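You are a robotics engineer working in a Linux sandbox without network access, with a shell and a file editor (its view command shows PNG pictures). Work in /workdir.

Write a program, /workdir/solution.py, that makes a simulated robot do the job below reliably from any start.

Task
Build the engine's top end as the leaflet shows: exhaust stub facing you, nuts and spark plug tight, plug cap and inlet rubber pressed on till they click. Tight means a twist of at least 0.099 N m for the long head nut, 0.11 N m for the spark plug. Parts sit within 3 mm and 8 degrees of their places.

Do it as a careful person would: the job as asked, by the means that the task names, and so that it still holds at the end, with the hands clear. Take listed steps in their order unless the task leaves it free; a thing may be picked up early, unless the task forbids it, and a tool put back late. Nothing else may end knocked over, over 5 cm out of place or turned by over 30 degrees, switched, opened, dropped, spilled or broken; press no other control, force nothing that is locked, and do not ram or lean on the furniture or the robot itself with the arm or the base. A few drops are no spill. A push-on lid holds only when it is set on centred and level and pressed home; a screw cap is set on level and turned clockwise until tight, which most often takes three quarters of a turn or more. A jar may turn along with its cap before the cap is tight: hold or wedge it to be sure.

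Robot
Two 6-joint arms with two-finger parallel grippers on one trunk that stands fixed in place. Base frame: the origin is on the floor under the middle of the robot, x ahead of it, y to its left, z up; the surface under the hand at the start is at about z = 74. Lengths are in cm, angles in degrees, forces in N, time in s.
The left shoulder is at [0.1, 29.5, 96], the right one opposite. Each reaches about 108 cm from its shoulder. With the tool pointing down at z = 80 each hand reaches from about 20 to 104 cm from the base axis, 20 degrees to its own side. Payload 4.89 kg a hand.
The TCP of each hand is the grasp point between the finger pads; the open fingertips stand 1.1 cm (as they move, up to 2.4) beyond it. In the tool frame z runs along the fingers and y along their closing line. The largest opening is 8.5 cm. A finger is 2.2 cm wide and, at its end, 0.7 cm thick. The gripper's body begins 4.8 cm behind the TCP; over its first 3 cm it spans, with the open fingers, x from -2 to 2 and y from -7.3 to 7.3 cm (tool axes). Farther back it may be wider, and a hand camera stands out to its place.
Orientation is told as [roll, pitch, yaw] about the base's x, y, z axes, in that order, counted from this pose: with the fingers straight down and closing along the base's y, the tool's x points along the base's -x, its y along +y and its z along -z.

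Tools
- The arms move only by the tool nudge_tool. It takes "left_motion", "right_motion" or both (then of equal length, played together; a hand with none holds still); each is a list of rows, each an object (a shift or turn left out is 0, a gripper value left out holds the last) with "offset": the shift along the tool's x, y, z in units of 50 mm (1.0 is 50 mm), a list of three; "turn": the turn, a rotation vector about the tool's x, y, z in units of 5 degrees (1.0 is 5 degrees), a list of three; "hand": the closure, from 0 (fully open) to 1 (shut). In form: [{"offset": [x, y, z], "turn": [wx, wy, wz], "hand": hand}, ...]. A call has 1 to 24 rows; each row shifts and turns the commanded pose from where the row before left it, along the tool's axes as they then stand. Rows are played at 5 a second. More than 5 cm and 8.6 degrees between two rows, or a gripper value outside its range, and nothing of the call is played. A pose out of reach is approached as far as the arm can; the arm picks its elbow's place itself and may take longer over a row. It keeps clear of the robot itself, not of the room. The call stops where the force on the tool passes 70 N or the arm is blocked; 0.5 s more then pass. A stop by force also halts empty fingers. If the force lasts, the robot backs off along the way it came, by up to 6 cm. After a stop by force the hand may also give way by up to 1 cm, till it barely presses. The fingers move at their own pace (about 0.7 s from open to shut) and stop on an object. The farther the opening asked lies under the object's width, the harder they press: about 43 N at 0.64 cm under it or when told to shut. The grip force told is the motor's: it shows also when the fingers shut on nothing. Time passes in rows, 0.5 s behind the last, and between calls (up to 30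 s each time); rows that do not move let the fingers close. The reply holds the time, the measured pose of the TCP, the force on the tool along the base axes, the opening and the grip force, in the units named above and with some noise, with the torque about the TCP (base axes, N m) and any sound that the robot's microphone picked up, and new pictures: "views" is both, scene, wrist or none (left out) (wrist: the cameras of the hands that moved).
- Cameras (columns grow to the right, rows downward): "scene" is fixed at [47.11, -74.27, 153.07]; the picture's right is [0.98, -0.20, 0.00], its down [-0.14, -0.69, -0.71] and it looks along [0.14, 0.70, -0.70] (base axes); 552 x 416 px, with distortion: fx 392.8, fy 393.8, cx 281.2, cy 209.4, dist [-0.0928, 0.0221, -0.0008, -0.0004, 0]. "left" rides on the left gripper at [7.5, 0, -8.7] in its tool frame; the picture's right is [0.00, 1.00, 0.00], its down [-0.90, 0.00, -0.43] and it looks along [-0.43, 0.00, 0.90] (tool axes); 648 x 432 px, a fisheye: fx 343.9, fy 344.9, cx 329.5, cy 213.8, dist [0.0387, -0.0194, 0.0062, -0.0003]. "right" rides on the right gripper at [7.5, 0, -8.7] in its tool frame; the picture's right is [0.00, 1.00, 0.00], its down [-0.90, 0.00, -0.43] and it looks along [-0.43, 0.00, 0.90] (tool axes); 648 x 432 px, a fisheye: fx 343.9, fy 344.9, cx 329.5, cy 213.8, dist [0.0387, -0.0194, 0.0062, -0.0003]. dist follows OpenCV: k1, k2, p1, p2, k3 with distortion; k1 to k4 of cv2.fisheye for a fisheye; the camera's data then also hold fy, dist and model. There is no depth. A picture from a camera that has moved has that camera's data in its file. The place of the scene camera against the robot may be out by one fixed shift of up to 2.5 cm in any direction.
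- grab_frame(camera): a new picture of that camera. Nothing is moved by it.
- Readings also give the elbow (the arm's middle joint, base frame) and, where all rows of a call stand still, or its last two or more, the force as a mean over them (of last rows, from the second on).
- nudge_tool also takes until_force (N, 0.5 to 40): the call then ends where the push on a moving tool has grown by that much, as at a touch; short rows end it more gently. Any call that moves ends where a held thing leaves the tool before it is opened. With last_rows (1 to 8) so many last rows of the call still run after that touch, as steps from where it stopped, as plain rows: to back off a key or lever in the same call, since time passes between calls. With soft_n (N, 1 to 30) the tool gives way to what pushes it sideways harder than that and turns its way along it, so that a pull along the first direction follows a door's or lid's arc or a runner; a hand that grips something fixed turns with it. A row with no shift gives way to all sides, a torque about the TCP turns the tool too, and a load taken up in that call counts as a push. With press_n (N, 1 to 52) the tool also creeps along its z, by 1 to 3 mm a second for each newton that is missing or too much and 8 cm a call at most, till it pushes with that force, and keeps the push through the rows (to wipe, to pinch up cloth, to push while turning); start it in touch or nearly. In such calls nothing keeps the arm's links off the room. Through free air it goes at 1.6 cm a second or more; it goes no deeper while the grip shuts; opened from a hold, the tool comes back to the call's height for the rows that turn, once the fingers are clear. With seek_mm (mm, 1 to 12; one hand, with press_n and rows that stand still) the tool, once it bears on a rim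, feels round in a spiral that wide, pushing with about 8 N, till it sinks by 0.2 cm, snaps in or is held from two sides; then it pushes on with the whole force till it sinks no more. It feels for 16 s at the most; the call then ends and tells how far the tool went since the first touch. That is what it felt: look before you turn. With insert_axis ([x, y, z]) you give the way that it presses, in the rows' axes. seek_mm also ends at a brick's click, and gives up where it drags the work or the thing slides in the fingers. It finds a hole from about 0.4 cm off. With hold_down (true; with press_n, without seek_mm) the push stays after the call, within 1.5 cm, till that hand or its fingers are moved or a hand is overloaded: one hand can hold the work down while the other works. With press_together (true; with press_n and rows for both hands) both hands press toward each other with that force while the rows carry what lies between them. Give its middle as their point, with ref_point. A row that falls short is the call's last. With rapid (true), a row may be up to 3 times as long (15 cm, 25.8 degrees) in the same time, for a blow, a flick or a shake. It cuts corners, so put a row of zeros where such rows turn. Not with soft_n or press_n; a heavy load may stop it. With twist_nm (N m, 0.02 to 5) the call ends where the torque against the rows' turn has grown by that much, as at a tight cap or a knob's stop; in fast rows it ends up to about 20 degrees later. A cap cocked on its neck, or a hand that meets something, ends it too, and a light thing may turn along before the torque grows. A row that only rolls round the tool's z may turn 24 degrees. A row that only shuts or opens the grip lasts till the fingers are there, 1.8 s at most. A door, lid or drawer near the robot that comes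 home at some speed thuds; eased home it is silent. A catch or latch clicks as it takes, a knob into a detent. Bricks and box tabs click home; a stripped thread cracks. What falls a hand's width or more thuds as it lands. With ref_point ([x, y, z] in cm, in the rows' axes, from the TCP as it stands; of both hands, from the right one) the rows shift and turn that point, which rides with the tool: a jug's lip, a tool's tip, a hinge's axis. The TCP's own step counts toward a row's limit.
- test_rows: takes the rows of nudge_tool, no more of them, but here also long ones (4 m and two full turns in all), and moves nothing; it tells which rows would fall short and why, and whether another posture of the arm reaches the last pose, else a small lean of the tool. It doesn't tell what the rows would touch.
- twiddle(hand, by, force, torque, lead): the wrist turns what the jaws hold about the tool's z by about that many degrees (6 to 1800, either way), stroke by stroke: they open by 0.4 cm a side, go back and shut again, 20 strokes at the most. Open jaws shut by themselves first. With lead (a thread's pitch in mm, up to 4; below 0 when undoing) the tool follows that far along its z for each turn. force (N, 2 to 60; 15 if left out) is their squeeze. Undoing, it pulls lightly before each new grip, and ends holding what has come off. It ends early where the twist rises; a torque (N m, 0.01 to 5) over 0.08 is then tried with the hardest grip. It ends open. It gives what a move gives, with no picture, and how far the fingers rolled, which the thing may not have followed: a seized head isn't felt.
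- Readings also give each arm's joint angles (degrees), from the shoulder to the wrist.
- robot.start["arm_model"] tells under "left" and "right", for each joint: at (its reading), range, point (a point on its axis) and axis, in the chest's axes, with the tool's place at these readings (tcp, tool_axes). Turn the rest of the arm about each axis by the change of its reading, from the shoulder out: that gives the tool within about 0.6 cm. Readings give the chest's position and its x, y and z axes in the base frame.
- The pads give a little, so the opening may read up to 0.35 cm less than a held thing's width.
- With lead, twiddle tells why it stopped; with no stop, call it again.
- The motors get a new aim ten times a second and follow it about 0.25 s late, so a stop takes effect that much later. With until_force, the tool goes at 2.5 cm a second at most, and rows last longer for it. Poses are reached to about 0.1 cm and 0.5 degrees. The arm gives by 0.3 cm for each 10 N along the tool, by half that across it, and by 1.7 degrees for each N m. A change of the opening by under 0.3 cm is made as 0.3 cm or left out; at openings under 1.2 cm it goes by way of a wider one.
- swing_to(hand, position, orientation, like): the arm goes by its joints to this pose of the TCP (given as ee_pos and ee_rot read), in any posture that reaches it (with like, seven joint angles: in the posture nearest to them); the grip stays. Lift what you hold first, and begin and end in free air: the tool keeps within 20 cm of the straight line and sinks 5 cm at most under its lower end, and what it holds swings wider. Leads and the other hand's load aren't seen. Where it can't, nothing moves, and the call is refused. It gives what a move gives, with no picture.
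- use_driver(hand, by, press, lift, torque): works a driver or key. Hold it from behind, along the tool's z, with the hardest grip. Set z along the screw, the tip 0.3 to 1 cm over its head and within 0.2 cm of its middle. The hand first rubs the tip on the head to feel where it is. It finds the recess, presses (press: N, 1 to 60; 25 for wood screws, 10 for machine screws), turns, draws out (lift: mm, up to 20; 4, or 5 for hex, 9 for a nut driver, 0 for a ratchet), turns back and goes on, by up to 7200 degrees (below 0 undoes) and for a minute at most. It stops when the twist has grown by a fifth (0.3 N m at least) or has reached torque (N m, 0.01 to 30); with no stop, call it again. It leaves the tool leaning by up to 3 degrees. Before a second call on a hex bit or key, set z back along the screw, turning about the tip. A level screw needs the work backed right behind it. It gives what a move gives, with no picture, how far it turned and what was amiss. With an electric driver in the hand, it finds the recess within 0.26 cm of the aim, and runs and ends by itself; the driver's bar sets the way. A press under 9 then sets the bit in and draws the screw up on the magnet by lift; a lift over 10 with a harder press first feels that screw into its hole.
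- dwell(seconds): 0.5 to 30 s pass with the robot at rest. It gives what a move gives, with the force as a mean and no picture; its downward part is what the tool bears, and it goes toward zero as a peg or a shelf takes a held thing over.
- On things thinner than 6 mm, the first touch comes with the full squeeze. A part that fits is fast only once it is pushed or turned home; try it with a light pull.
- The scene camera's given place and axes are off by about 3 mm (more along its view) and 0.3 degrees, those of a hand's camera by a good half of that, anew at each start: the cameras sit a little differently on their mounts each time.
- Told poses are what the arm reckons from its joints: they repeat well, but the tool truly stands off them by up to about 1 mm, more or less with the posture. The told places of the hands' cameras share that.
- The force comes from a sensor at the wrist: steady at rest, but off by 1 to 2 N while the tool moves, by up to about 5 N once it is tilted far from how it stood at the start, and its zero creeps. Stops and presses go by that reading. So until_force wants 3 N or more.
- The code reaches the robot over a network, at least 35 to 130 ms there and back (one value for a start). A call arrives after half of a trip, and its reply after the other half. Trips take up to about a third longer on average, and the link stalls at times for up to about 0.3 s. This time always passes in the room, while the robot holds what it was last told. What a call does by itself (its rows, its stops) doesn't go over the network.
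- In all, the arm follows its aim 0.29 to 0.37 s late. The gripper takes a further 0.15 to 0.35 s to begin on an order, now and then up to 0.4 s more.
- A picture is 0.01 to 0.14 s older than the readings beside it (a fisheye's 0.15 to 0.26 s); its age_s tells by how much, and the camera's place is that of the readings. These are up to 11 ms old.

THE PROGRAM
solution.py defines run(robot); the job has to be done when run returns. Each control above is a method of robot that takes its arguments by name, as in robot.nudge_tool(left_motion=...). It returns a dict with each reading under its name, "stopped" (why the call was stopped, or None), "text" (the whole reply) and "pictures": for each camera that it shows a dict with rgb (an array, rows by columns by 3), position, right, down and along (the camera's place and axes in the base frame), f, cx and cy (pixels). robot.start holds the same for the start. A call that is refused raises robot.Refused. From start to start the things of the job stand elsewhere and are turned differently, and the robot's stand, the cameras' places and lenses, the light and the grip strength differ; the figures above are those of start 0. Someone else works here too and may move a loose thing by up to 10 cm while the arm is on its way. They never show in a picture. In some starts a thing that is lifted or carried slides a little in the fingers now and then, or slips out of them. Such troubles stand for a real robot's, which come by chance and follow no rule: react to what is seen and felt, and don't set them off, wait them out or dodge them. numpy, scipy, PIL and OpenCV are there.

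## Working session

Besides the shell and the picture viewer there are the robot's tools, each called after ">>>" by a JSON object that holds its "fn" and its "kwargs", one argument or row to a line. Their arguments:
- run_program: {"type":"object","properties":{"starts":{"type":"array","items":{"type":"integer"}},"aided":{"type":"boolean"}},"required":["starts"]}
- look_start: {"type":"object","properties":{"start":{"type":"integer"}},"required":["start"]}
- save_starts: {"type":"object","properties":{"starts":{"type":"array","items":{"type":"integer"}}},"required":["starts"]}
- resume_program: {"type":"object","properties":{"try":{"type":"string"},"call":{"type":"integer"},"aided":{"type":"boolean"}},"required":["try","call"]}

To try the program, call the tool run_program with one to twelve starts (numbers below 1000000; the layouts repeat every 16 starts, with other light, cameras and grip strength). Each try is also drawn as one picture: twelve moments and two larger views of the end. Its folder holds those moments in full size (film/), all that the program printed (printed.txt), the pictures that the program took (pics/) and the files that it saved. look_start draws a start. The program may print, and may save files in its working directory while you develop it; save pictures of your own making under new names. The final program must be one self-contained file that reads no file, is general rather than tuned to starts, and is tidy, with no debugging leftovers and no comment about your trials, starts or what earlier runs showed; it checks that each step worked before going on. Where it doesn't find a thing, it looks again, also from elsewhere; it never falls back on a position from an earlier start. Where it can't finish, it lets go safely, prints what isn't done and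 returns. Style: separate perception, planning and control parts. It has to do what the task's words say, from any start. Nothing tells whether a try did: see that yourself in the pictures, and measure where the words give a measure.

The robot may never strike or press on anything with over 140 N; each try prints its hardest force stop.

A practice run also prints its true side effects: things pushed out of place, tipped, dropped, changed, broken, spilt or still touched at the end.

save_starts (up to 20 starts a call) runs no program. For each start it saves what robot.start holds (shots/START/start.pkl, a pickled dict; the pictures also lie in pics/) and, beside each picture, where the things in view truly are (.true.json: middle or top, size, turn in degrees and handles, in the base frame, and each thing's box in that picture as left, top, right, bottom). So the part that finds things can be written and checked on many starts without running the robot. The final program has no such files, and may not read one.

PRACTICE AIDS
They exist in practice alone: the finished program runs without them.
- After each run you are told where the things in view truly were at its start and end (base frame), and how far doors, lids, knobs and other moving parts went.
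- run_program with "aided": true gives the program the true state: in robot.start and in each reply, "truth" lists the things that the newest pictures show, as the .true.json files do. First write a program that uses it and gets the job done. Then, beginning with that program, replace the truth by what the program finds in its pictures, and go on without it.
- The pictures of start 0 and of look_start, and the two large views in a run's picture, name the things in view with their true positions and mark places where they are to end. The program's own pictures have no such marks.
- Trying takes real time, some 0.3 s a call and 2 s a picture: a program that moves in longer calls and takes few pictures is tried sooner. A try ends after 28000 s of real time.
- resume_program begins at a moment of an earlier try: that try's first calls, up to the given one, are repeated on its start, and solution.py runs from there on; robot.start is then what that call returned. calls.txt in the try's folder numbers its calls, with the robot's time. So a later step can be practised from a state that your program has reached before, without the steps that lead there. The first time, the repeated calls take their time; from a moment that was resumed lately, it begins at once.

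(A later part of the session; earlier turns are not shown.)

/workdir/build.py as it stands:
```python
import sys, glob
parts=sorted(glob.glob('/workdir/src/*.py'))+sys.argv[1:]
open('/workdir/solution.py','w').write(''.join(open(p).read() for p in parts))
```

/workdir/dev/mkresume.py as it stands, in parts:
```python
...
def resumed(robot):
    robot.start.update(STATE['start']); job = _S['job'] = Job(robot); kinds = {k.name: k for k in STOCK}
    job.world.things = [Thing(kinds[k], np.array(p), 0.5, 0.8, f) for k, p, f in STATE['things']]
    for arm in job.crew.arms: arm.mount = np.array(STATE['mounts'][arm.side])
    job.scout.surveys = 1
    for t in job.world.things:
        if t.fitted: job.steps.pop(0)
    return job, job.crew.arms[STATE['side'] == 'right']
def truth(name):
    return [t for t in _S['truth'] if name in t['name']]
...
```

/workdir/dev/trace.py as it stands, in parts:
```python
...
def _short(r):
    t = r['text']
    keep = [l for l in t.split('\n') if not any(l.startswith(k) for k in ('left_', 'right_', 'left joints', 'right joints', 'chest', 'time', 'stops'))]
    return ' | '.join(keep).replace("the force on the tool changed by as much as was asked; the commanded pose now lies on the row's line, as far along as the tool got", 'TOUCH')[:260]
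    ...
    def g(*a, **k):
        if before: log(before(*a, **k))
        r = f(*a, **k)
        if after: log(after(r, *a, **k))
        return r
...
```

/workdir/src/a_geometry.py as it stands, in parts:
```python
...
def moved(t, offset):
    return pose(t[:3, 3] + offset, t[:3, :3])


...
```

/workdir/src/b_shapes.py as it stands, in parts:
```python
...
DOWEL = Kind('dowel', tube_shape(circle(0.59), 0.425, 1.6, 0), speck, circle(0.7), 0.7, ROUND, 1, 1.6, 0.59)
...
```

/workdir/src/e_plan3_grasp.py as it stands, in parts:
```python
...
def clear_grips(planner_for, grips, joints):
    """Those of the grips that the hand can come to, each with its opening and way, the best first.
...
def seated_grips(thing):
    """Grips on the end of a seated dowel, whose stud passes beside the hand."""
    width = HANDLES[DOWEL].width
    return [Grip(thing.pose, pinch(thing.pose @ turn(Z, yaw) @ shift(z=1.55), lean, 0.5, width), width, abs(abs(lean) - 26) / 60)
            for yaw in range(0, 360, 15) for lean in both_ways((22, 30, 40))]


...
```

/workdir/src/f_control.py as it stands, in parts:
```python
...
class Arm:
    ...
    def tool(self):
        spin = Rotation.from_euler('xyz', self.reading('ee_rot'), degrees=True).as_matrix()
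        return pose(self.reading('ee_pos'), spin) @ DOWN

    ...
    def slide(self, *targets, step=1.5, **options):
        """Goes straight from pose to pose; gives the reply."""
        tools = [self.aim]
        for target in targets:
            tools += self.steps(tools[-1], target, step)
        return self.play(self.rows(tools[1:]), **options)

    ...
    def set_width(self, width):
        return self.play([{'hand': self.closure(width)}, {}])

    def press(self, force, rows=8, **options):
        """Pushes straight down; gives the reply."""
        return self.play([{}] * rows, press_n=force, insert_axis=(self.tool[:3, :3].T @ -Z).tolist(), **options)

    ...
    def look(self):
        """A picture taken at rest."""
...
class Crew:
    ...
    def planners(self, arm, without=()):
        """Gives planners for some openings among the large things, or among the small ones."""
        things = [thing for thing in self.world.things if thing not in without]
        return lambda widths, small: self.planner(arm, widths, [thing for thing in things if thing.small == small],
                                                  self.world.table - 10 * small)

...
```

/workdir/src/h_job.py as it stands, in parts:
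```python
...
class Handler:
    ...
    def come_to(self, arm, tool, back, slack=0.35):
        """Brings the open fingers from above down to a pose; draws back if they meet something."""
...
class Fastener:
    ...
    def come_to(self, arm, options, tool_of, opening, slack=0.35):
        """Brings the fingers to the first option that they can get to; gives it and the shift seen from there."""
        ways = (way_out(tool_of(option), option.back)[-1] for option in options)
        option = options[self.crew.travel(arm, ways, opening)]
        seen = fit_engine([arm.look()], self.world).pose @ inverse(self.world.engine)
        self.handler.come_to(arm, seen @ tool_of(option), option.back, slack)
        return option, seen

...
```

```bash
cd /workdir && cat > dev/x7.py <<'E'
def run(robot):
    job, arm = resumed(robot)
    w = job.world; thing = [t for t in w.things if t.fitted and t.kind is DOWEL][0]
    def tell(tag):
        v = arm.look()
        print(tag, arm.tool[:3, 3], 'w', arm.width, 'F', arm.force, [(t.get('centre'), {k: t[k] for k in t if k not in ('name', 'centre', 'box')}) for t in truth('dowel') if t['centre'][2] > 80])
    tell('start')
    grips = clear_grips(job.crew.planners(arm, [thing]), seated_grips(thing), arm.joints)
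    grip, seen = job.fastener.come_to(arm, grips, lambda g: g.tool, grips[0].opening)
    tell('down')
    arm.set_width(0); tell('shut')
    for f in (8, 15, 22):
        arm.press(f); tell('p%d' % f)
    r = arm.press(22, 4, seek_mm=2); print(_short(r)); tell('seek')
    arm.press(30); tell('p30')
    arm.set_width(grip.opening); tell('open')
    arm.slide(moved(arm.aim, 4 * grip.back)); tell('up')
E
export OMP_NUM_THREADS=1; python3 dev/mkresume.py 021_start36 27 dev/x7.py
```

```text
resume 021_start36 call 116
```

>>> {"fn": "resume_program", "kwargs": {
  "try": "021_start36",
  "call": 116,
  "aided": true
}}

```text
start 36: the program ran to its end; ended at 312 s after 33 calls; force stops 0; side effects: none; picture: runs/022_start36/film.png
truly, at the start (base frame, cm): green base gasket middle [80.5, 23.6, 75.8], turned -86.0 degrees; copper head gasket middle [79.5, 37.6, 75.8], turned -86.0 degrees; cylinder barrel middle [63.0, 20.4, 77.4], turned -127.0 degrees; cylinder head middle [64.0, 36.4, 75.3], turned -131.0 degrees; dowel sleeve middle [62.6, -6.5, 74.8], turned 108.0 degrees; dowel sleeve middle [66.9, 3.9, 74.8], turned 123.0 degrees; head washer middle [66.0, -22.0, 75.8], turned -90.0 degrees; head washer middle [66.0, -27.5, 75.8], turned -90.0 degrees; head washer middle [66.0, -33.0, 75.8], turned -90.0 degrees; head washer middle [66.0, -38.5, 75.8], turned -90.0 degrees; long head nut middle [68.8, -41.2, 75.5], turned 179.0 degrees; long head nut middle [66.1, -9.2, 74.6], turned 149.0 degrees; long head nut middle [66.3, -15.2, 74.6], turned -147.0 degrees; long head nut middle [58.6, -13.9, 74.6], turned -70.0 degrees; spark plug middle [74.3, -47.5, 75.0], turned 78.0 degrees; red plug cap middle [82.8, -43.9, 75.5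], turned -108.0 degrees
truly, at the end (base frame, cm): green base gasket middle [80.5, 23.6, 75.8], turned -86.0 degrees; copper head gasket middle [79.5, 37.6, 75.8], turned -86.0 degrees; cylinder barrel middle [63.0, 20.4, 77.4], turned -127.0 degrees; cylinder head middle [64.0, 36.4, 75.3], turned -131.0 degrees; dowel sleeve middle [62.6, -6.5, 74.8], turned 108.0 degrees; dowel sleeve middle [71.6, 5.9, 88.3], turned 82.0 degrees; head washer middle [66.0, -22.0, 75.8], turned -90.0 degrees; head washer middle [66.0, -27.5, 75.8], turned -90.0 degrees; head washer middle [66.0, -33.0, 75.8], turned -90.0 degrees; head washer middle [66.0, -38.5, 75.8], turned -90.0 degrees; long head nut middle [68.8, -41.2, 75.5], turned 179.0 degrees; long head nut middle [66.1, -9.2, 74.6], turned 149.0 degrees; long head nut middle [66.3, -15.2, 74.6], turned -147.0 degrees; long head nut middle [58.6, -13.9, 74.6], turned -70.0 degrees; spark plug middle [74.3, -47.5, 75.0], turned 78.0 degrees; red plug cap middle [82.8, -43.9, 75.5], turned -108.0 degrees
start [69.62  6.97 96.41] w 2.52 F [ 1.1  0.4 -0.2] [([71.6, 5.9, 88.6], {'size': [1.2, 1.2, 1.6], 'yaw': 83.0, 'tilt': 2, 'foot_top_z': [87.8, 89.4]})]
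down [71.18  6.12 90.98] w 2.52 F [1.1 0.5 0.5] [([71.6, 5.9, 88.6], {'size': [1.2, 1.2, 1.6], 'yaw': 83.0, 'tilt': 2, 'foot_top_z': [87.8, 89.4]})]
shut [71.19  6.13 91.02] w 1.12 F [0.6 0.1 1.1] [([71.6, 5.9, 88.6], {'size': [1.2, 1.2, 1.6], 'yaw': 83.0, 'tilt': 2, 'foot_top_z': [87.8, 89.4]})]
p8 [71.18  6.14 91.01] w 1.12 F [ 0.1 -0.6  8.1] [([71.6, 5.9, 88.6], {'size': [1.2, 1.2, 1.6], 'yaw': 83.0, 'tilt': 2, 'foot_top_z': [87.8, 89.4]})]
p15 [71.17  6.15 91.  ] w 1.12 F [-0.9 -1.3 15.3] [([71.6, 5.9, 88.6], {'size': [1.2, 1.2, 1.6], 'yaw': 83.0, 'tilt': 3, 'foot_top_z': [87.7, 89.4]})]
p22 [71.15  6.15 90.76] w 1.12 F [-2.  -2.5 20.4] [([71.6, 5.9, 88.6], {'size': [1.2, 1.2, 1.6], 'yaw': 83.0, 'tilt': 4, 'foot_top_z': [87.7, 89.4]})]
the right tool went since the first touch: [0.01, 0.02, -0.17]
seek [71.15  6.17 90.56] w 1.12 F [-1.1 -3.   7.8] [([71.6, 5.9, 88.4], {'size': [1.2, 1.2, 1.6], 'yaw': 82.0, 'tilt': 3, 'foot_top_z': [87.6, 89.2]})]
p30 [71.17  6.17 90.45] w 1.12 F [-4.9 -6.5 29.4] [([71.6, 5.9, 88.3], {'size': [1.2, 1.2, 1.6], 'yaw': 82.0, 'tilt': 0, 'foot_top_z': [87.5, 89.1]})]
open [71.16  6.16 90.45] w 2.52 F [0.7 0.1 0.4] [([71.6, 5.9, 88.3], {'size': [1.2, 1.2, 1.6], 'yaw': 82.0, 'tilt': 0, 'foot_top_z': [87.5, 89.1]})]
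up [69.97  7.02 92.57] w 2.52 F [0.3 0.2 0.1] [([71.6, 5.9, 88.3], {'size': [1.2, 1.2, 1.6], 'yaw': 82.0, 'tilt': 0, 'foot_top_z': [87.5, 89.1]})]
```

```bash
cd /workdir && ls && wc -l src/*.py && cat build.py && cat src/a_geometry.py src/b_shapes.py
```

```text
__pycache__
bak
bak.sh
build.py
dev
log.txt
mont.py
pics
pr.sh
runs
shots
solution.py
src
start0
v
   266 src/a_geometry.py
   259 src/b_shapes.py
   197 src/c_fit.py
   248 src/d_find.py
   165 src/e_plan1.py
    40 src/e_plan2_sight.py
   298 src/e_plan3_grasp.py
   214 src/f_control.py
   117 src/g_scout.py
   358 src/h_job.py
  2162 total
import sys, glob
parts=sorted(glob.glob('/workdir/src/*.py'))+sys.argv[1:]
open('/workdir/solution.py','w').write(''.join(open(p).read() for p in parts))
import contextlib
import functools
import itertools
import math
from dataclasses import dataclass, replace

import cv2
import numpy as np
from scipy import ndimage
from scipy.spatial.transform import Rotation

# ======================================================================================
# Geometry: poses are 4 x 4 matrices, lengths are in cm, angles in degrees
# ======================================================================================

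X, Y, Z = np.eye(3)


def unit(v):
    v = np.asarray(v, float)
    return v / np.maximum(np.linalg.norm(v, axis=-1, keepdims=True), 1e-12)


def pose(position=(0, 0, 0), axes=None):
    t = np.eye(4)
    t[:3, 3] = position
    if axes is not None:
        t[:3, :3] = axes
    return t


def shift(x=0.0, y=0.0, z=0.0):
    return pose((x, y, z))


def turn(axis, degrees):
    return pose(axes=Rotation.from_rotvec(unit(axis) * math.radians(degrees)).as_matrix())


def inverse(t):
    return pose(-t[:3, :3].T @ t[:3, 3], t[:3, :3].T)


def apply(t, points):
    return np.asarray(points, float) @ t[:3, :3].T + t[:3, 3]


def moved(t, offset):
    return pose(t[:3, 3] + offset, t[:3, :3])


def nearest_rotation(matrix):
    u, _, vt = np.linalg.svd(matrix)
    return u @ vt


def rotation_between(a, b):
    """Rotation vector (base axes, radians) that takes the axes of pose a to those of pose b."""
    return Rotation.from_matrix(b[:3, :3] @ a[:3, :3].T).as_rotvec()


def blend(a, b, share):
    """The pose that lies this share of the way from a to b."""
    spin = Rotation.from_rotvec(share * rotation_between(a, b)).as_matrix()
    return pose(a[:3, 3] + share * (b[:3, 3] - a[:3, 3]), spin @ a[:3, :3])


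def gap(a, b):
    """The distance and the angle between two poses."""
    return float(np.linalg.norm(b[:3, 3] - a[:3, 3])), math.degrees(np.linalg.norm(rotation_between(a, b)))


def angle_between(u, v):
    return math.degrees(math.acos(np.clip(unit(u) @ unit(v), -1, 1)))


def heading(direction):
    return math.degrees(math.atan2(direction[1], direction[0]))


def level(degrees):
    return np.array([math.cos(math.radians(degrees)), math.sin(math.radians(degrees)), 0.0])


def wrap(degrees, period=360.0):
    return (degrees + period / 2) % period - period / 2


def flat_distance(a, b):
    return math.hypot(a[0] - b[0], a[1] - b[1])


def upright(position, yaw=0.0):
    return pose(position) @ turn(Z, yaw)


def ramp(values, low, high):
    return np.clip((values - low) / (high - low), 0, 1)


def lattice(reach, step, heights=(0.0,)):
    """Offsets on a level square grid."""
    span = np.arange(-round(reach / step), round(reach / step) + 1) * step
    return np.array(list(itertools.product(span, span, heights)))


def circle(radius, x=0.0, y=0.0, corners=32, phase=0.0):
    a = np.radians(phase) + np.arange(corners) * 2 * np.pi / corners
    return np.c_[x + radius * np.cos(a), y + radius * np.sin(a)]


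def hexagon(across_flats):
    return circle(across_flats / math.sqrt(3), corners=6, phase=30)


def rectangle(x0, x1, y0, y1):
    return np.array([[x0, y0], [x1, y0], [x1, y1], [x0, y1]], float)


def rounded_square(side, radius):
    a = np.radians([q * 90 + k * 18 for q in range(4) for k in range(6)])
    middles = np.repeat([[1, 1], [-1, 1], [-1, -1], [1, -1]], 6, axis=0) * (side / 2 - radius)
    return middles + radius * np.c_[np.cos(a), np.sin(a)]


class Prism:
    """A convex outline drawn up from z0 to z1, narrowed to `taper` at the top and set at `place`.

    tone is +1 for a thing brighter than its background, -1 for a darker one, 0 if it may be either.
    edges names those worth looking for: t(op), b(ottom), s(ides).
    """

    def __init__(self, outline, z0, z1, taper=1.0, place=np.eye(4), tone=0, edges='tbs'):
        middle = outline.mean(0)
        low = np.c_[outline, np.full(len(outline), z0)]
        high = np.c_[middle + (outline - middle) * taper, np.full(len(outline), z1)]
        self.low, self.high = apply(place, low), apply(place, high)
        self.up = place[:3, 2]
        self.sides = unit(np.cross(np.roll(self.low, -1, 0) - self.low, self.high - self.low))
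        self.normals = np.vstack([self.sides, self.up, -self.up])
        self.offsets = np.sum(self.normals * np.vstack([self.low, self.high[:1], self.low[:1]]), 1)
        self.tone, self.edges = tone, edges
        corners = np.r_[self.low, self.high]
        self.wire = np.r_[corners, (corners + np.r_[np.roll(self.low, 1, 0), np.roll(self.high, 1, 0)]) / 2]

    def segments(self):
        """Each edge as (start, end, normal of one face, normal of the other, tone, always shown)."""
        for i, side in enumerate(self.sides):
            j = (i + 1) % len(self.sides)
            if 't' in self.edges:
                yield self.high[i], self.high[j], self.up, side, self.tone, False
            if 'b' in self.edges:
                yield self.low[i], self.low[j], -self.up, side, self.tone, False
            if 's' in self.edges:
                yield self.low[i], self.high[i], self.sides[i - 1], side, self.tone, False

    def distance(self, points):
        """A lower bound of the distance from the solid, negative inside."""
        return (points @ self.normals.T - self.offsets).max(-1)

    def hides(self, points, eye, grown=-0.02):
        start = points @ self.normals.T - self.offsets - grown
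        rate = (eye - points) @ self.normals.T
        crossing = -start / np.where(np.abs(rate) < 1e-9, 1e-9, rate)
        enter = np.where(rate < 0, crossing, 0).max(1)
        leave = np.where(rate >= 0, crossing, 1).min(1)
        return np.maximum(enter, 0) < np.minimum(leave, 1)


class Mark:
    """An outline on a flat face that looks up (or down): a hole or a patch. tone is that of its inside."""

    def __init__(self, outline, z, tone=-1, facing=1):
        self.points = np.c_[outline, np.full(len(outline), z)]
        self.tone, self.facing = tone, facing

    def segments(self):
        for a, b in zip(self.points, np.roll(self.points, -1, 0)):
            yield a, b, Z * self.facing, unit(np.cross(b - a, Z)), self.tone, True


class Line:
    """A single edge that shows from the side `facing`; tone is that of the side away from `outward`."""

    def __init__(self, start, end, facing, outward, tone):
        self.edge = np.array(start, float), np.array(end, float), facing, outward, tone, True

    def segments(self):
        yield self.edge


class Shape:
    """A rigid thing made of prisms and marks, with its edges sampled every `spacing`.

    `guards` are prisms that hide nothing but are to be kept clear of.
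    """

    def __init__(self, pieces, spacing=0.25, guards=()):
        self.solids, self.guards = [p for p in pieces if isinstance(p, Prism)], list(guards)
        rows = []
        for a, b, first, second, tone, mark in (s for p in pieces for s in p.segments()):
            count = max(1, round(np.linalg.norm(b - a) / spacing))
            for k in range(count):
                rows.append(np.r_[a + (b - a) * (k + 0.5) / count, unit(b - a), first, second, tone, mark])
        rows = np.array(rows).reshape(-1, 14)
        self.points, self.tangents, self.first, self.second = (rows[:, i:i + 3] for i in (0, 3, 6, 9))
        self.tones, self.marks = rows[:, 12], rows[:, 13] > 0
        self.creases = np.sum(self.first * self.second, 1) < 0.6
        self.corners = np.vstack([np.r_[s.low, s.high] for s in self.solids] or [self.points])
        self.box = self.corners.min(0), self.corners.max(0)

    def relief(self):
        """The same shape without the low slab that other things may lie on."""
        return Shape([solid for solid in self.solids if solid.high[:, 2].max() > 1.0], 5.0)

    def hides(self, points, eye, grown=-0.02):
        hidden = np.zeros(len(points), bool)
        middle, size = (self.box[0] + self.box[1]) / 2, np.linalg.norm(self.box[1] - self.box[0]) / 2
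        near = np.linalg.norm(np.cross(unit(points - eye), middle - eye), axis=1) < size + 0.2
        if near.any():
            hidden[near] = np.any([solid.hides(points[near], eye, grown) for solid in self.solids] or [hidden[near]], 0)
        return hidden

    def distance(self, points, beyond=np.inf):
        """A lower bound of each point's distance from the shape, which is only rough past `beyond`."""
        distance = np.linalg.norm(np.maximum(np.maximum(self.box[0] - points, points - self.box[1]), 0), axis=-1)
        near = distance < beyond
        if near.any():
            distance[near] = np.min([s.distance(points[near]) for s in self.solids + self.guards], 0)
        return distance

    def edges_seen_from(self, eye, creases=True):
        """Points, tangents, outward directions and tones of the edges that show from `eye`."""
        toward = eye - self.points
        first, second = np.sum(self.first * toward, 1) > 0, np.sum(self.second * toward, 1) > 0
        outline = (first != second) & ~self.marks
        shown = outline | (self.marks & first) | (creases & self.creases & first & second & ~self.marks)
        shown[shown] = ~self.hides(self.points[shown], eye)
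        outward = np.where(self.marks[:, None], self.second, self.first + self.second)
        return self.points[shown], self.tangents[shown], unit(outward[shown]), (self.tones * (outline | self.marks))[shown]


def hidden_by(placed, points, eye):
    """Which of the points these (shape, pose) pairs hide from `eye`."""
    hidden = np.zeros(len(points), bool)
    for shape, place in placed:
        back = inverse(place)
        hidden[~hidden] = shape.hides(apply(back, points[~hidden]), apply(back, eye))
    return hidden


class Assembly:
    """Some (shape, pose) pairs that are seen as one shape."""

    def __init__(self, placed):
        self.placed = placed

    def edges_seen_from(self, eye, creases=True):
        edges = []
        for shape, place in self.placed:
            points, tangents, outward, tones = shape.edges_seen_from(apply(inverse(place), eye), creases)
            points = apply(place, points)
            shown = ~hidden_by([other for other in self.placed if other[0] is not shape], points, eye)
            edges.append((points[shown], tangents[shown] @ place[:3, :3].T, outward[shown] @ place[:3, :3].T, tones[shown]))
        return [np.concatenate(column) for column in zip(*edges)]


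# ======================================================================================
# What the hand and the things of the job look like
# ======================================================================================

DOWN = pose(axes=np.diag([-1.0, 1.0, -1.0]))
CAMERA_MOUNT = pose((7.5, 0, -8.7)) @ turn(Y, -25.5) @ turn(Z, 90)
FULL_OPENING = 8.53


def fingertip(width):
    """How far the fingertips stand beyond the TCP at this opening."""
    return float(np.interp(width, [0, 1.7, 2.5, 3.4, 4.25, 5.4, 6.44, 7.5, 8.53],
                           [2.42, 2.44, 2.41, 2.35, 2.26, 2.08, 1.85, 1.53, 1.1]))


def open_pad_edges():
    """The sharp edges of the fully open fingers, against which a hand camera's seat is measured."""
    lines = []
    for s in (-1, 1):
        lines += [Line((1.1, s * 4.421, -2.5), (1.1, s * 4.421, 0.6), X, s * Y, -1),
                  Line((1.1, s * 4.935, -2.5), (1.1, s * 4.935, -0.4), X, s * Y, 1),
                  Line((1.1, s * 4.515, -2.584), (1.1, s * 4.815, -2.584), X, -Z, 1),
                  Line((-1.1, s * 4.275, -2.3), (-1.1, s * 4.275, 0.6), X, -s * Y, -1),
                  Line((-0.7, s * 4.265, 1.153), (0.7, s * 4.265, 1.153), X, Z, -1),
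                  Line((1.0, s * 4.315, 0.964), (1.0, s * 4.515, 0.964), X, Z, -1)]
    return Shape(lines, 0.05)


@functools.lru_cache(maxsize=None)
def hand_shape(width):
    """The fingers, their links and the gripper's body as the hand's own camera sees them."""
    tip, half = fingertip(width), width / 2
    pieces = [Prism(rectangle(-2.0, 2.0, -7.3, 7.3), -9.0, -5.6, edges='')]
    for s in (-1, 1):
        pieces += [Prism(rectangle(-1.1, 1.1, *sorted((s * half, s * (half + 0.75)))), tip - 3.75, tip, edges=''),
                   Prism(rectangle(-0.8, 0.8, *sorted((s * half, s * (half + 1.4)))), tip - 4.5, tip - 0.6, edges=''),
                   Prism(rectangle(-1.95, 1.95, *sorted((s * (half + 0.2), s * (half + 3.4)))), -8.0, tip - 3.7, edges='')]
    return Shape(pieces)


def hand_spheres(width):
    """Spheres (x, y, z, radius in the tool frame) that cover the fingers, the gripper and its camera."""
    tip, half = fingertip(width), width / 2
    finger = [(x, half + 0.38, tip - 0.38 - 0.7 * k, 0.38) for x in (-0.72, 0, 0.72) for k in range(5)]
    finger += [(x, half + y, tip, 0.0) for x in (-1.1, 1.1) for y in (0, 0.75)]
    finger += [(0, half + 0.7, tip - 1.4, 0.8), (0, half + 0.9, tip - 2.6, 0.95), (0, half + 1.4, tip - 4.0, 1.3),
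               (0, half + 2.4, tip - 5.2, 1.3), (0, 5.7, -6.9, 1.4), (0, 5.6, -8.6, 1.4)]
    finger += [(x, (half + 0.75) * k + 1.3 * (1 - k), (tip - 4.45) * k - 7.7 * (1 - k), 0.8)
               for x in (-1.2, 1.2) for k in (1, 0.7, 0.4)]
    finger += [(0, 1.3, -6.8, 2.0), (0, 3.6, -7.3, 2.0)]
    body = [(0, 0, -11.2, 4.1), (0, 0, -15, 4.5), (4.5, 0, -10.5, 2.0), (7.9, 0, -9.7, 2.4)]
    return np.array(finger + [(x, -y, z, r) for x, y, z, r in finger] + body, float)


STUDS = [(-2.9, 2.9), (2.9, -2.9), (2.9, 2.9), (-2.9, -2.9)]
DOWEL_STUDS = STUDS[:2]
STUD_TOP, DECK, PISTON_TOP = 23.67, 13.8, 18.65
SPIGOT, SPIGOT_TOP, SPIGOT_FOOT = (0.0, -9.82), 13.19, 12.0
PLATE_TOP, BOARD_TOP, RAIL_TOP = 0.78, 0.9, 1.7
PLATE = rectangle(-6.03, 6.03, -14.87, 7.85)
SLAB, RAIL = rectangle(-14.52, 14.52, -12, 12), -4.02
WASHER_SPOTS = (-8.25, -2.75, 2.75, 8.25)
LEAFLET_LEAN = 61.6


def engine_shape():
    """The crankcase on its plate; the origin is on the table under the piston."""
    def along_x(y, z):
        return shift(0, y, z) @ turn(Y, 90)
    pieces = [Prism(rounded_square(8.84, 1.0), DECK - 0.6, DECK, edges='t'),
              Prism(circle(1.96), DECK, PISTON_TOP, edges='ts'),
              Prism(circle(1.05, *SPIGOT), SPIGOT_FOOT, SPIGOT_TOP, edges='ts'), Mark(circle(0.86, *SPIGOT), SPIGOT_TOP),
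              Prism(circle(2.05, *SPIGOT), SPIGOT_FOOT - 1.5, SPIGOT_FOOT, edges=''),
              Prism(PLATE, 0, PLATE_TOP, edges='t'),
              Prism(rectangle(-4.1, 4.1, -4.1, 4.1), 8, DECK - 0.6, edges=''),
              Prism(circle(5.8), -4.0, 4.0, place=along_x(0, 7.13), edges='s'),
              Prism(circle(4.4), -4.95, 4.95, place=along_x(0, 7.13), edges='tb', tone=-1),
              Prism(circle(4.6), -3.4, 3.4, place=along_x(-8.67, 6.68))]
    for stud in STUDS:
        pieces += [Prism(circle(0.37, *stud, 16), DECK, STUD_TOP - 0.35, edges='s'),
                   Prism(circle(0.37, *stud, 16), STUD_TOP - 0.35, STUD_TOP, taper=0.81, edges='ts')]
    pieces += [Prism(rectangle(-4.65, 4.65, y - 0.7, y + 0.7), PLATE_TOP, 4.05, edges='') for y in (-9.95, 3.05)]
    bolts = [Prism(circle(5.6, corners=12), -4.4, 4.4, place=along_x(0, 7.13)),
             Prism(circle(4.2, corners=12), -3.85, 3.85, place=along_x(-8.67, 6.68))]
    bolts += [Prism(circle(0.55, x, y, 6), PLATE_TOP, 1.25) for x in (-5.05, 5.05) for y in (-13.9, 6.9)]
    return Shape(pieces, guards=bolts)


def board_shape():
    """The board with the washers' rail, a block and some pegs."""
    pegs = [(3.0, y, 0.28) for y in WASHER_SPOTS] + [(-10.45, 2.9, 0.28), (-10.45, 8.4, 0.28), (10.55, 2.0, 0.45)]
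    return Shape([Prism(SLAB, 0, BOARD_TOP, edges='t'),
                  Prism(rectangle(RAIL - 0.39, RAIL + 0.39, -10, 10), BOARD_TOP, RAIL_TOP, edges='t'),
                  Prism(rectangle(9.3, 11.8, 7.25, 9.75), BOARD_TOP, 2.5, edges='ts'), Mark(circle(0.71, 10.55, 8.5), 2.5)]
                 + [Prism(circle(r, x, y, 8), BOARD_TOP, RAIL_TOP, edges='') for x, y, r in pegs], 0.5)


def rack_shape():
    return Shape([Prism(rectangle(-6, 6, -13.5, 13.5), 0, BOARD_TOP, edges='t')]
                 + [Prism(rectangle(x - 0.38, x + 0.38, -12.5, 12.5), BOARD_TOP, RAIL_TOP, edges='t') for x in (-1.6, 1.6)], 0.5)


def leaflet_shape():
    """The leaflet on its stand; the origin is the middle of its lower edge."""
    return Shape([Prism(rectangle(0, 30.6, -21.2, 21.2), -6, 0, place=turn(Y, -LEAFLET_LEAN), tone=1, edges='t')], 1.0)


def gasket_shape(side, bore, hole, tone):
    return Shape([Prism(rounded_square(side, 1.0), 0, 0.2, tone=tone, edges='t'), Mark(circle(bore), 0.2, -tone)]
                 + [Mark(circle(hole, *stud), 0.2) for stud in STUDS])


def barrel_shape():
    stub = shift(z=2.7) @ turn(Y, -90)
    return Shape([Prism(rounded_square(8.05, 1.05), 6.65, 6.8, tone=1, edges='t'), Mark(circle(2.0), 6.8),
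                  Prism(rounded_square(9.6, 1.27), 0.2, 6.65, edges='t'),
                  Prism(circle(1.65), 6.7, 7.3, place=stub), Prism(circle(1.35), 4.8, 6.7, place=stub, edges='s')]
                 + [Mark(circle(0.58, *stud), 6.8) for stud in STUDS])


def head_shape():
    pieces = [Prism(rounded_square(9.6, 1.2), 0, 1.2), Prism(circle(1.4), 1.2, 2.56, edges='ts'), Mark(circle(0.71), 2.56)]
    pieces += [Mark(circle(0.44, *stud), 1.2) for stud in STUDS]
    for s in (-1, 1):
        fins = [rectangle(-3.67, 3.67, s * 4.5 - 0.12, s * 4.5 + 0.12)]
        fins += [rectangle(*sorted((s * 2.0, s * 4.68)), y - 0.12, y + 0.12) for y in (-1.2, 0, 1.2)]
        pieces += [Prism(fin, 1.2, 2.54, edges='ts') for fin in fins]
    return Shape(pieces)


def tube_shape(outline, bore, height, tone, squash=(1, 1)):
    inner = circle(bore) * squash
    return Shape([Prism(outline * squash, 0, height, tone=tone), Mark(inner, height, 0), Mark(inner, 0, 0, facing=-1)], 0.1)


def washer_shape():
    return Shape([Prism(circle(0.89), 0, 0.2, edges='t'), Mark(circle(0.45), 0.2, 0)], 0.1)


def cap_shape():
    return Shape([Prism(circle(1.03), 0, 4.24, tone=1, edges='bs'), Mark(circle(0.63), 0, facing=-1),
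                  Prism(circle(1.03), 4.24, 4.8, taper=0.54, tone=1, edges='ts')], 0.1)


def plug_shape():
    return Shape([Prism(circle(0.5), 0, 0.3, taper=1.32, edges='bs'), Prism(circle(0.66), 0.3, 1.2, edges='s'),
                  Prism(circle(0.95), 1.2, 1.65, edges='bs'), Prism(hexagon(2.1), 1.65, 2.6),
                  Prism(circle(0.57), 2.6, 5.2, tone=1, edges='ts'), Prism(circle(0.15, corners=12), 5.2, 5.9, edges='ts')], 0.1)


def lying(length, radius):
    """The pose of a rod that lies along x, from the spot under its middle."""
    return shift(z=radius) @ turn(Y, 90) @ shift(z=-length / 2)


@dataclass(frozen=True, eq=False)
class Kind:
    """A sort of thing. Its origin is the middle of the end that goes on first, and z points up once it is fitted."""
    name: str
    shape: Shape
    cue: callable                     # how like it a colour (light, red, yellow) is, from 0 to 1
    patch: np.ndarray                 # the outline of that colour from above ...
    patch_height: float               # ... at this height
    yaws: range                       # the turns in which that outline is tried
    period: float = 360.0             # the thing looks the same when turned by this much
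    height: float = 0.0               # given for the parts
    radius: float = 0.0               # given for the small parts, which may lie on their sides
    tint: tuple = (0.33, 0.34, 0.33)  # the colour channel in which its edges' tones hold


def blue(light, red, yellow):
    return ramp(-red - yellow, 0.25, 0.5)


def wooden(light, red, yellow):
    return ramp(np.maximum(yellow, -red), 0.05, 0.14) * ramp(light, -0.15, 0.05)


def bright(light, red, yellow):
    return ramp(light, 0.1, 0.5) * ramp(-yellow, -0.12, 0.02)


def steely(light, red, yellow):
    return ramp(light - 2 * yellow, -0.2, 0.6)


def dark(light, red, yellow):
    return ramp(-light, 0.1, 0.8) * ramp(yellow, -0.28, -0.14)


def speck(light, red, yellow):
    dents = cv2.morphologyEx(light, cv2.MORPH_BLACKHAT, cv2.getStructuringElement(cv2.MORPH_ELLIPSE, (17, 17)))
    return ramp(cv2.dilate(dents, np.ones((3, 3))), 0.1, 0.7) * ramp(yellow, -0.32, -0.18)


def green(light, red, yellow):
    return ramp(0.7 * yellow - red, 0.2, 0.4)


def coppery(light, red, yellow):
    orange = ramp(red, 0.14, 0.3) * ramp(yellow - red, -0.15, 0)
    return np.maximum(orange, ramp(light - yellow, 0.1, 0.5) * ramp(red, -0.03, 0.01))


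def greyish(light, red, yellow):
    return (np.abs(light) < 0.4) & (np.abs(red) < 0.06) & (np.abs(yellow) < 0.08)


def brassy(light, red, yellow):
    return ramp(yellow - 1.5 * np.maximum(red - 0.12, 0), 0.24, 0.45)


def scarlet(light, red, yellow):
    return ramp(red, 0.45, 0.7)


ROUND, SQUARE, OBLONG, HALF_TURN, FACING = range(1), range(0, 90, 6), range(0, 180, 15), range(0, 180, 4), range(-20, 21, 4)
ENGINE = Kind('crankcase', engine_shape(), blue, PLATE, PLATE_TOP, FACING)
LEAFLET = Kind('leaflet', leaflet_shape(), bright, rectangle(0, 2, -21.2, 21.2), 0.3, FACING)
BOARD = Kind('washer board', board_shape(), wooden, SLAB, BOARD_TOP, HALF_TURN)
RACK = Kind('gasket rack', rack_shape(), wooden, rectangle(-6, 6, -13.5, 13.5), BOARD_TOP, HALF_TURN, 180)
GREEN = Kind('green gasket', gasket_shape(8.8, 2.15, 0.635, 1), green, rounded_square(8.8, 1), 0.2, SQUARE, 90, 0.2, 0, (-1, 1, 0))
COPPER = Kind('copper gasket', gasket_shape(8.0, 2.05, 0.446, 0), coppery, rounded_square(8, 1), 0.2, SQUARE, 90, 0.2)
BARREL = Kind('barrel', barrel_shape(), bright, rounded_square(8.05, 1), 6.8, SQUARE, 360, 6.8)
HEAD = Kind('head', head_shape(), bright, rounded_square(9.6, 1.2), 1.2, SQUARE, 180, 2.56)
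WASHER = Kind('washer', washer_shape(), steely, circle(0.9), 0.2, ROUND, 1, 0.2)
RUBBER = Kind('inlet rubber', tube_shape(circle(1.8), 1.23, 3.0, -1), dark, circle(1.8), 1.8, ROUND, 1, 3.0, 1.8)
SQUEEZED_RUBBER = tube_shape(circle(1.8), 1.23, 3.0, -1, (1, 0.89))
DOWEL = Kind('dowel', tube_shape(circle(0.59), 0.425, 1.6, 0), speck, circle(0.7), 0.7, ROUND, 1, 1.6, 0.59)
NUT = Kind('head nut', tube_shape(hexagon(1.3), 0.4, 2.8, 1), brassy, rectangle(-1.4, 1.4, -0.7, 0.7), 0.7, OBLONG, 60,
           2.8, 0.65, (0.5, 0.5, -1))
PLUG = Kind('spark plug', plug_shape(), bright, rectangle(-1.7, 1.7, -0.6, 0.6), 1.1, OBLONG, 60, 5.9, 1.05)
CAP = Kind('plug cap', cap_shape(), scarlet, rectangle(-2.4, 2.4, -1, 1), 1.1, OBLONG, 1, 4.8, 1.03, (1, -0.5, -0.5))


@dataclass(frozen=True, eq=False)
class Place:
    """Where a part belongs on the crankcase. The heights are those of the part's foot."""
    kind: Kind
    spot: tuple
    entry: float     # here it meets what guides it
    release: float   # here it is let go
    seat: float      # here it is home
    slack: float     # this much above `release` it is as good as down


MIDDLE = (0.0, 0.0)
LEAFLET_STEPS = [Place(RUBBER, SPIGOT, SPIGOT_TOP, SPIGOT_FOOT, SPIGOT_FOOT, 0.75),
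                 *(Place(DOWEL, stud, STUD_TOP, 14.7, 13.3, 0.5) for stud in DOWEL_STUDS),
                 Place(GREEN, MIDDLE, STUD_TOP, PISTON_TOP + 0.45, DECK, 0.5),
                 Place(BARREL, MIDDLE, STUD_TOP, 13.9, 14.0, 0.5),
                 Place(COPPER, MIDDLE, STUD_TOP, 21.15, 20.8, 0.3),
                 Place(HEAD, MIDDLE, STUD_TOP, 20.9, 21.0, 0.4),
                 *(Place(WASHER, stud, STUD_TOP, 22.85, 22.2, 0.25) for stud in STUDS),
                 *(Place(NUT, stud, STUD_TOP, 22.9, 22.4, 0.45) for stud in STUDS),
                 Place(PLUG, MIDDLE, 23.56, 22.6, 22.36, 0.65),
                 Place(CAP, MIDDLE, 28.26, 25.0, 25.0, 1.5)]
```

```bash
cd /workdir && cat src/c_fit.py
```

```text
# ======================================================================================
# Perception: pictures, and fitting a shape's edges to them
# ======================================================================================

def sample(image, uv):
    """Bilinear values of an image at the pixels uv (any leading dimensions)."""
    flat = np.nan_to_num(uv, nan=-9.0).reshape(-1, 2).astype(np.float32)
    width = 1000
    padded = np.resize(flat, (-(-len(flat) // width), width, 2))
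    values = cv2.remap(image, padded, None, cv2.INTER_LINEAR, borderMode=cv2.BORDER_REPLICATE)
    return values.reshape((-1,) + image.shape[2:])[:len(flat)].reshape(uv.shape[:-1] + image.shape[2:])


class View:
    """A fisheye picture with the pose of its camera (x right, y down, z ahead) and of the hand that bears it."""

    def __init__(self, picture, camera, tool, width):
        self.rgb = np.asarray(picture['rgb'], np.float32)
        self.focal = np.array([picture['f'], picture['fy']], float)
        self.centre = np.array([picture['cx'], picture['cy']], float)
        self.distortion = np.array(picture['dist'], float)[:4]
        self.tool, self.width = tool, round(width, 1)
        self.camera, self.eye = camera, camera[:3, 3]
        self.size = np.array(self.rgb.shape[1::-1])
        self.smooth = cv2.GaussianBlur(self.rgb, (0, 0), 0.7)
        self.cache = {}

    def seat(self, mount):
        """Puts the camera at a newly measured pose in the tool frame."""
        self.camera = self.tool @ mount
        self.eye = self.camera[:3, 3]

    def project(self, points):
        local = (points - self.eye) @ self.camera[:3, :3]
        radius = np.maximum(np.hypot(local[..., 0], local[..., 1]), 1e-9)
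        theta = np.minimum(np.arctan2(radius, local[..., 2]), 1.5)
        k, t = self.distortion, theta * theta
        bent = theta * (1 + t * (k[0] + t * (k[1] + t * (k[2] + t * k[3]))))
        return local[..., :2] * (bent / radius)[..., None] * self.focal + self.centre

    def rays(self, uv):
        xy = (np.asarray(uv, float) - self.centre) / self.focal
        bent = np.maximum(np.linalg.norm(xy, axis=-1, keepdims=True), 1e-9)
        theta, k = bent, self.distortion
        for _ in range(5):
            t = theta * theta
            theta = bent / (1 + t * (k[0] + t * (k[1] + t * (k[2] + t * k[3]))))
        return np.concatenate([xy / bent * np.sin(theta), np.cos(theta)], -1) @ self.camera[:3, :3].T

    def on_level(self, uv, z):
        rays = self.rays(uv)
        return self.eye + rays * (z - self.eye[2]) / np.minimum(rays[..., 2:], -1e-3)

    def inside(self, uv, margin=4):
        return np.all((uv >= margin) & (uv <= self.size - 1 - margin), -1)

    def shades(self, uv):
        """Light, red and yellow of each pixel, as log ratios to the greyish colour that prevails at the pixels uv."""
        logs = np.log(self.smooth + 10)
        some = sample(logs, uv)
        middle = np.median(some[np.argsort(np.ptp(some, axis=1))[:len(some) // 2 + 1]], 0)
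        for _ in range(3):
            middle = np.median(some[np.argsort(np.ptp(some - middle, axis=1))[:len(some) // 2 + 1]], 0)
        return (logs - middle) @ np.array([[1 / 3, 1, 0.5], [1 / 3, -1, 0.5], [1 / 3, 0, -1]], np.float32)

    def behind_hand(self, points, grown=0.1):
        to_tool = inverse(self.tool)
        return hand_shape(self.width).hides(apply(to_tool, points), apply(to_tool, self.eye), grown)

    def covered_by(self, placed):
        """A mask of the pixels that these (shape, pose) pairs cover."""
        mask = np.zeros(self.rgb.shape[:2], np.uint8)
        for shape, place in placed:
            for solid in shape.solids:
                points = apply(place, solid.wire)
                points = points[unit(points - self.eye) @ self.camera[:3, 2] > 0.15]
                if len(points) > 2:
                    hull = cv2.convexHull(np.round(8 * self.project(points)).astype(np.int32))
                    cv2.fillConvexPoly(mask, hull, 1, shift=3)
        return mask


@dataclass
class Fit:
    pose: np.ndarray
    support: float
    count: int
    spread: np.ndarray = None


class EdgeFitter:
    """Finds the pose of a shape from its edges in some views.

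    `tint` weighs red, green and blue into the channel in which the shape's tones hold.
    `others` are (shape, pose) pairs that may hide it. With `riding`, poses count from each view's tool.
    """

    def __init__(self, shape, views, tint=(0.33, 0.34, 0.33), others=(), creases=True, riding=False, hand=True):
        self.shape, self.views, self.others = shape, views, others
        self.tint, self.creases, self.riding, self.hand = np.array(tint, np.float32), creases, riding, hand

    def edges(self, view, place):
        """The visible edge points (in the shape's frame), their normals in the picture and their tones."""
        place = view.tool @ place if self.riding else place
        points, tangents, outward, tones = self.shape.edges_seen_from(apply(inverse(place), view.eye), self.creases)
        world = apply(place, points)
        uv = view.project(world)
        along = view.project(apply(place, points + 0.02 * tangents)) - uv
        out = view.project(apply(place, points + 0.02 * outward)) - uv
        normals = unit(along[:, ::-1] * [1, -1])
        normals *= np.where(np.sum(normals * out, 1) < 0, -1, 1)[:, None]
        scale = 0.02 * view.focal[0] / np.linalg.norm(world - view.eye, axis=1)
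        keep = view.inside(uv) & (np.linalg.norm(along, axis=1) > 0.2 * scale)
        if self.hand:
            keep &= ~view.behind_hand(world)
        keep[keep] = ~hidden_by(self.others, world[keep], view.eye)
        return points[keep], normals[keep], tones[keep]

    def strength(self, change, tones):
        """How much a colour change per pixel (outward) looks like an edge of these tones."""
        signed = np.maximum(-tones * (change @ self.tint), 0)
        return np.where(tones == 0, np.sqrt(np.mean(change ** 2, -1)), signed)

    def search(self, starts, offsets, blur=1.5, keep=1):
        """The best-looking poses among `starts` each moved by each of `offsets`, as (score, pose)."""
        found = []
        for place in starts:
            total, count = np.zeros(len(offsets)), 0
            for view in self.views:
                points, normals, tones = self.edges(view, place)
                if not len(points):
                    continue
                thin = max(1, len(points) // 150)
                points, normals, tones = points[::thin], normals[::thin], tones[::thin]
                if blur not in view.cache:
                    view.cache[blur] = cv2.GaussianBlur(view.rgb, (0, 0), blur)
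                trial = apply(place, points) + offsets[:, None]
                uv = view.project(apply(view.tool, trial) if self.riding else trial)
                change = sample(view.cache[blur], uv + blur * normals) - sample(view.cache[blur], uv - blur * normals)
                strength = self.strength(change, tones)
                total += np.sum(strength / (strength + 25), 1)
                count += len(points)
            best = int(np.argmax(total))
            found.append((total[best] / (count + 10), moved(place, offsets[best])))
        return sorted(found, key=lambda f: -f[0])[:keep]

    def match(self, view, uv, normals, tones, reach):
        """Distance to the likeliest edge along each normal, and that edge's strength."""
        steps = np.arange(-reach - 1.5, reach + 1.6, 0.5)
        line = uv[:, None] + steps[:, None] * normals[:, None]
        beside = normals[:, None, ::-1] * [1, -1]
        profile = sum(sample(view.smooth, line + k * beside) for k in (-1, 0, 1)) / 3
        strength = self.strength(profile[:, 2:] - profile[:, :-2], tones[:, None])
        steps = steps[2:-2]
        before, middle, after = strength[:, :-2], strength[:, 1:-1], strength[:, 2:]
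        merit = np.where((middle >= before) & (middle > after), middle / (middle + 12), 0) * np.exp(-0.7 * (steps / reach) ** 2)
        best = np.argmax(merit, 1)
        pick = np.arange(len(uv)), best
        bend = np.minimum(before[pick] - 2 * middle[pick] + after[pick], -1e-6)
        distance = steps[best] + 0.25 * np.clip((before[pick] - after[pick]) / bend, -1, 1)
        return distance, np.where(merit[pick] > 0, middle[pick], 0)

    def refine(self, place, freedom, reaches=(5, 4, 3, 2, 2, 1.5), about=None):
        """Least squares on edge distances. freedom: how far the pose may be off, in x, y, z and about them."""
        freedom = np.maximum(np.asarray(freedom, float), 1e-4) * np.r_[1, 1, 1, np.radians([1, 1, 1])]
        prior, total = np.diag(freedom ** -2.0), np.zeros(6)
        support, count, information = 0.0, 0, prior
        for reach in reaches:
            pivot = place[:3, 3] if about is None else about
            slopes, distances, strengths = [np.zeros((0, 6))], [np.zeros(0)], [np.zeros(0)]
            for view in self.views:
                points, normals, tones = self.edges(view, place)
                if not len(points):
                    continue
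                frame = view.tool if self.riding else np.eye(4)
                points = apply(place, points)
                uv = view.project(apply(frame, points))
                distance, strength = self.match(view, uv, normals, tones, reach)
                slope = np.stack([np.sum((view.project(apply(frame, points + 1e-3 * e)) - uv) * normals, 1) * 1e3
                                  for e in (X, Y, Z)], 1)
                slopes.append(np.c_[slope, np.cross(points - pivot, slope)])
                distances.append(distance)
                strengths.append(strength)
            slope, distance, strength = np.vstack(slopes), np.concatenate(distances), np.concatenate(strengths)
            step = np.zeros(6)
            for _ in range(4):
                weight = strength ** 2 / (strength ** 2 + 36) / (1 + ((distance - slope @ step) / (0.3 * reach)) ** 2) ** 2
                information = prior + (slope.T * weight) @ slope
                step = np.linalg.solve(information, (slope.T * weight) @ distance - prior @ total)
            total += step
            spin = pose(axes=Rotation.from_rotvec(step[3:]).as_matrix())
            place = pose(pivot + step[:3]) @ spin @ pose(-pivot) @ place
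            count = len(distance)
            support = float(np.sum((np.abs(distance - slope @ step) < 1.0) & (strength > 3)) / (count + 5))
        return Fit(place, support, count, np.sqrt(np.diag(np.linalg.inv(information))))
```

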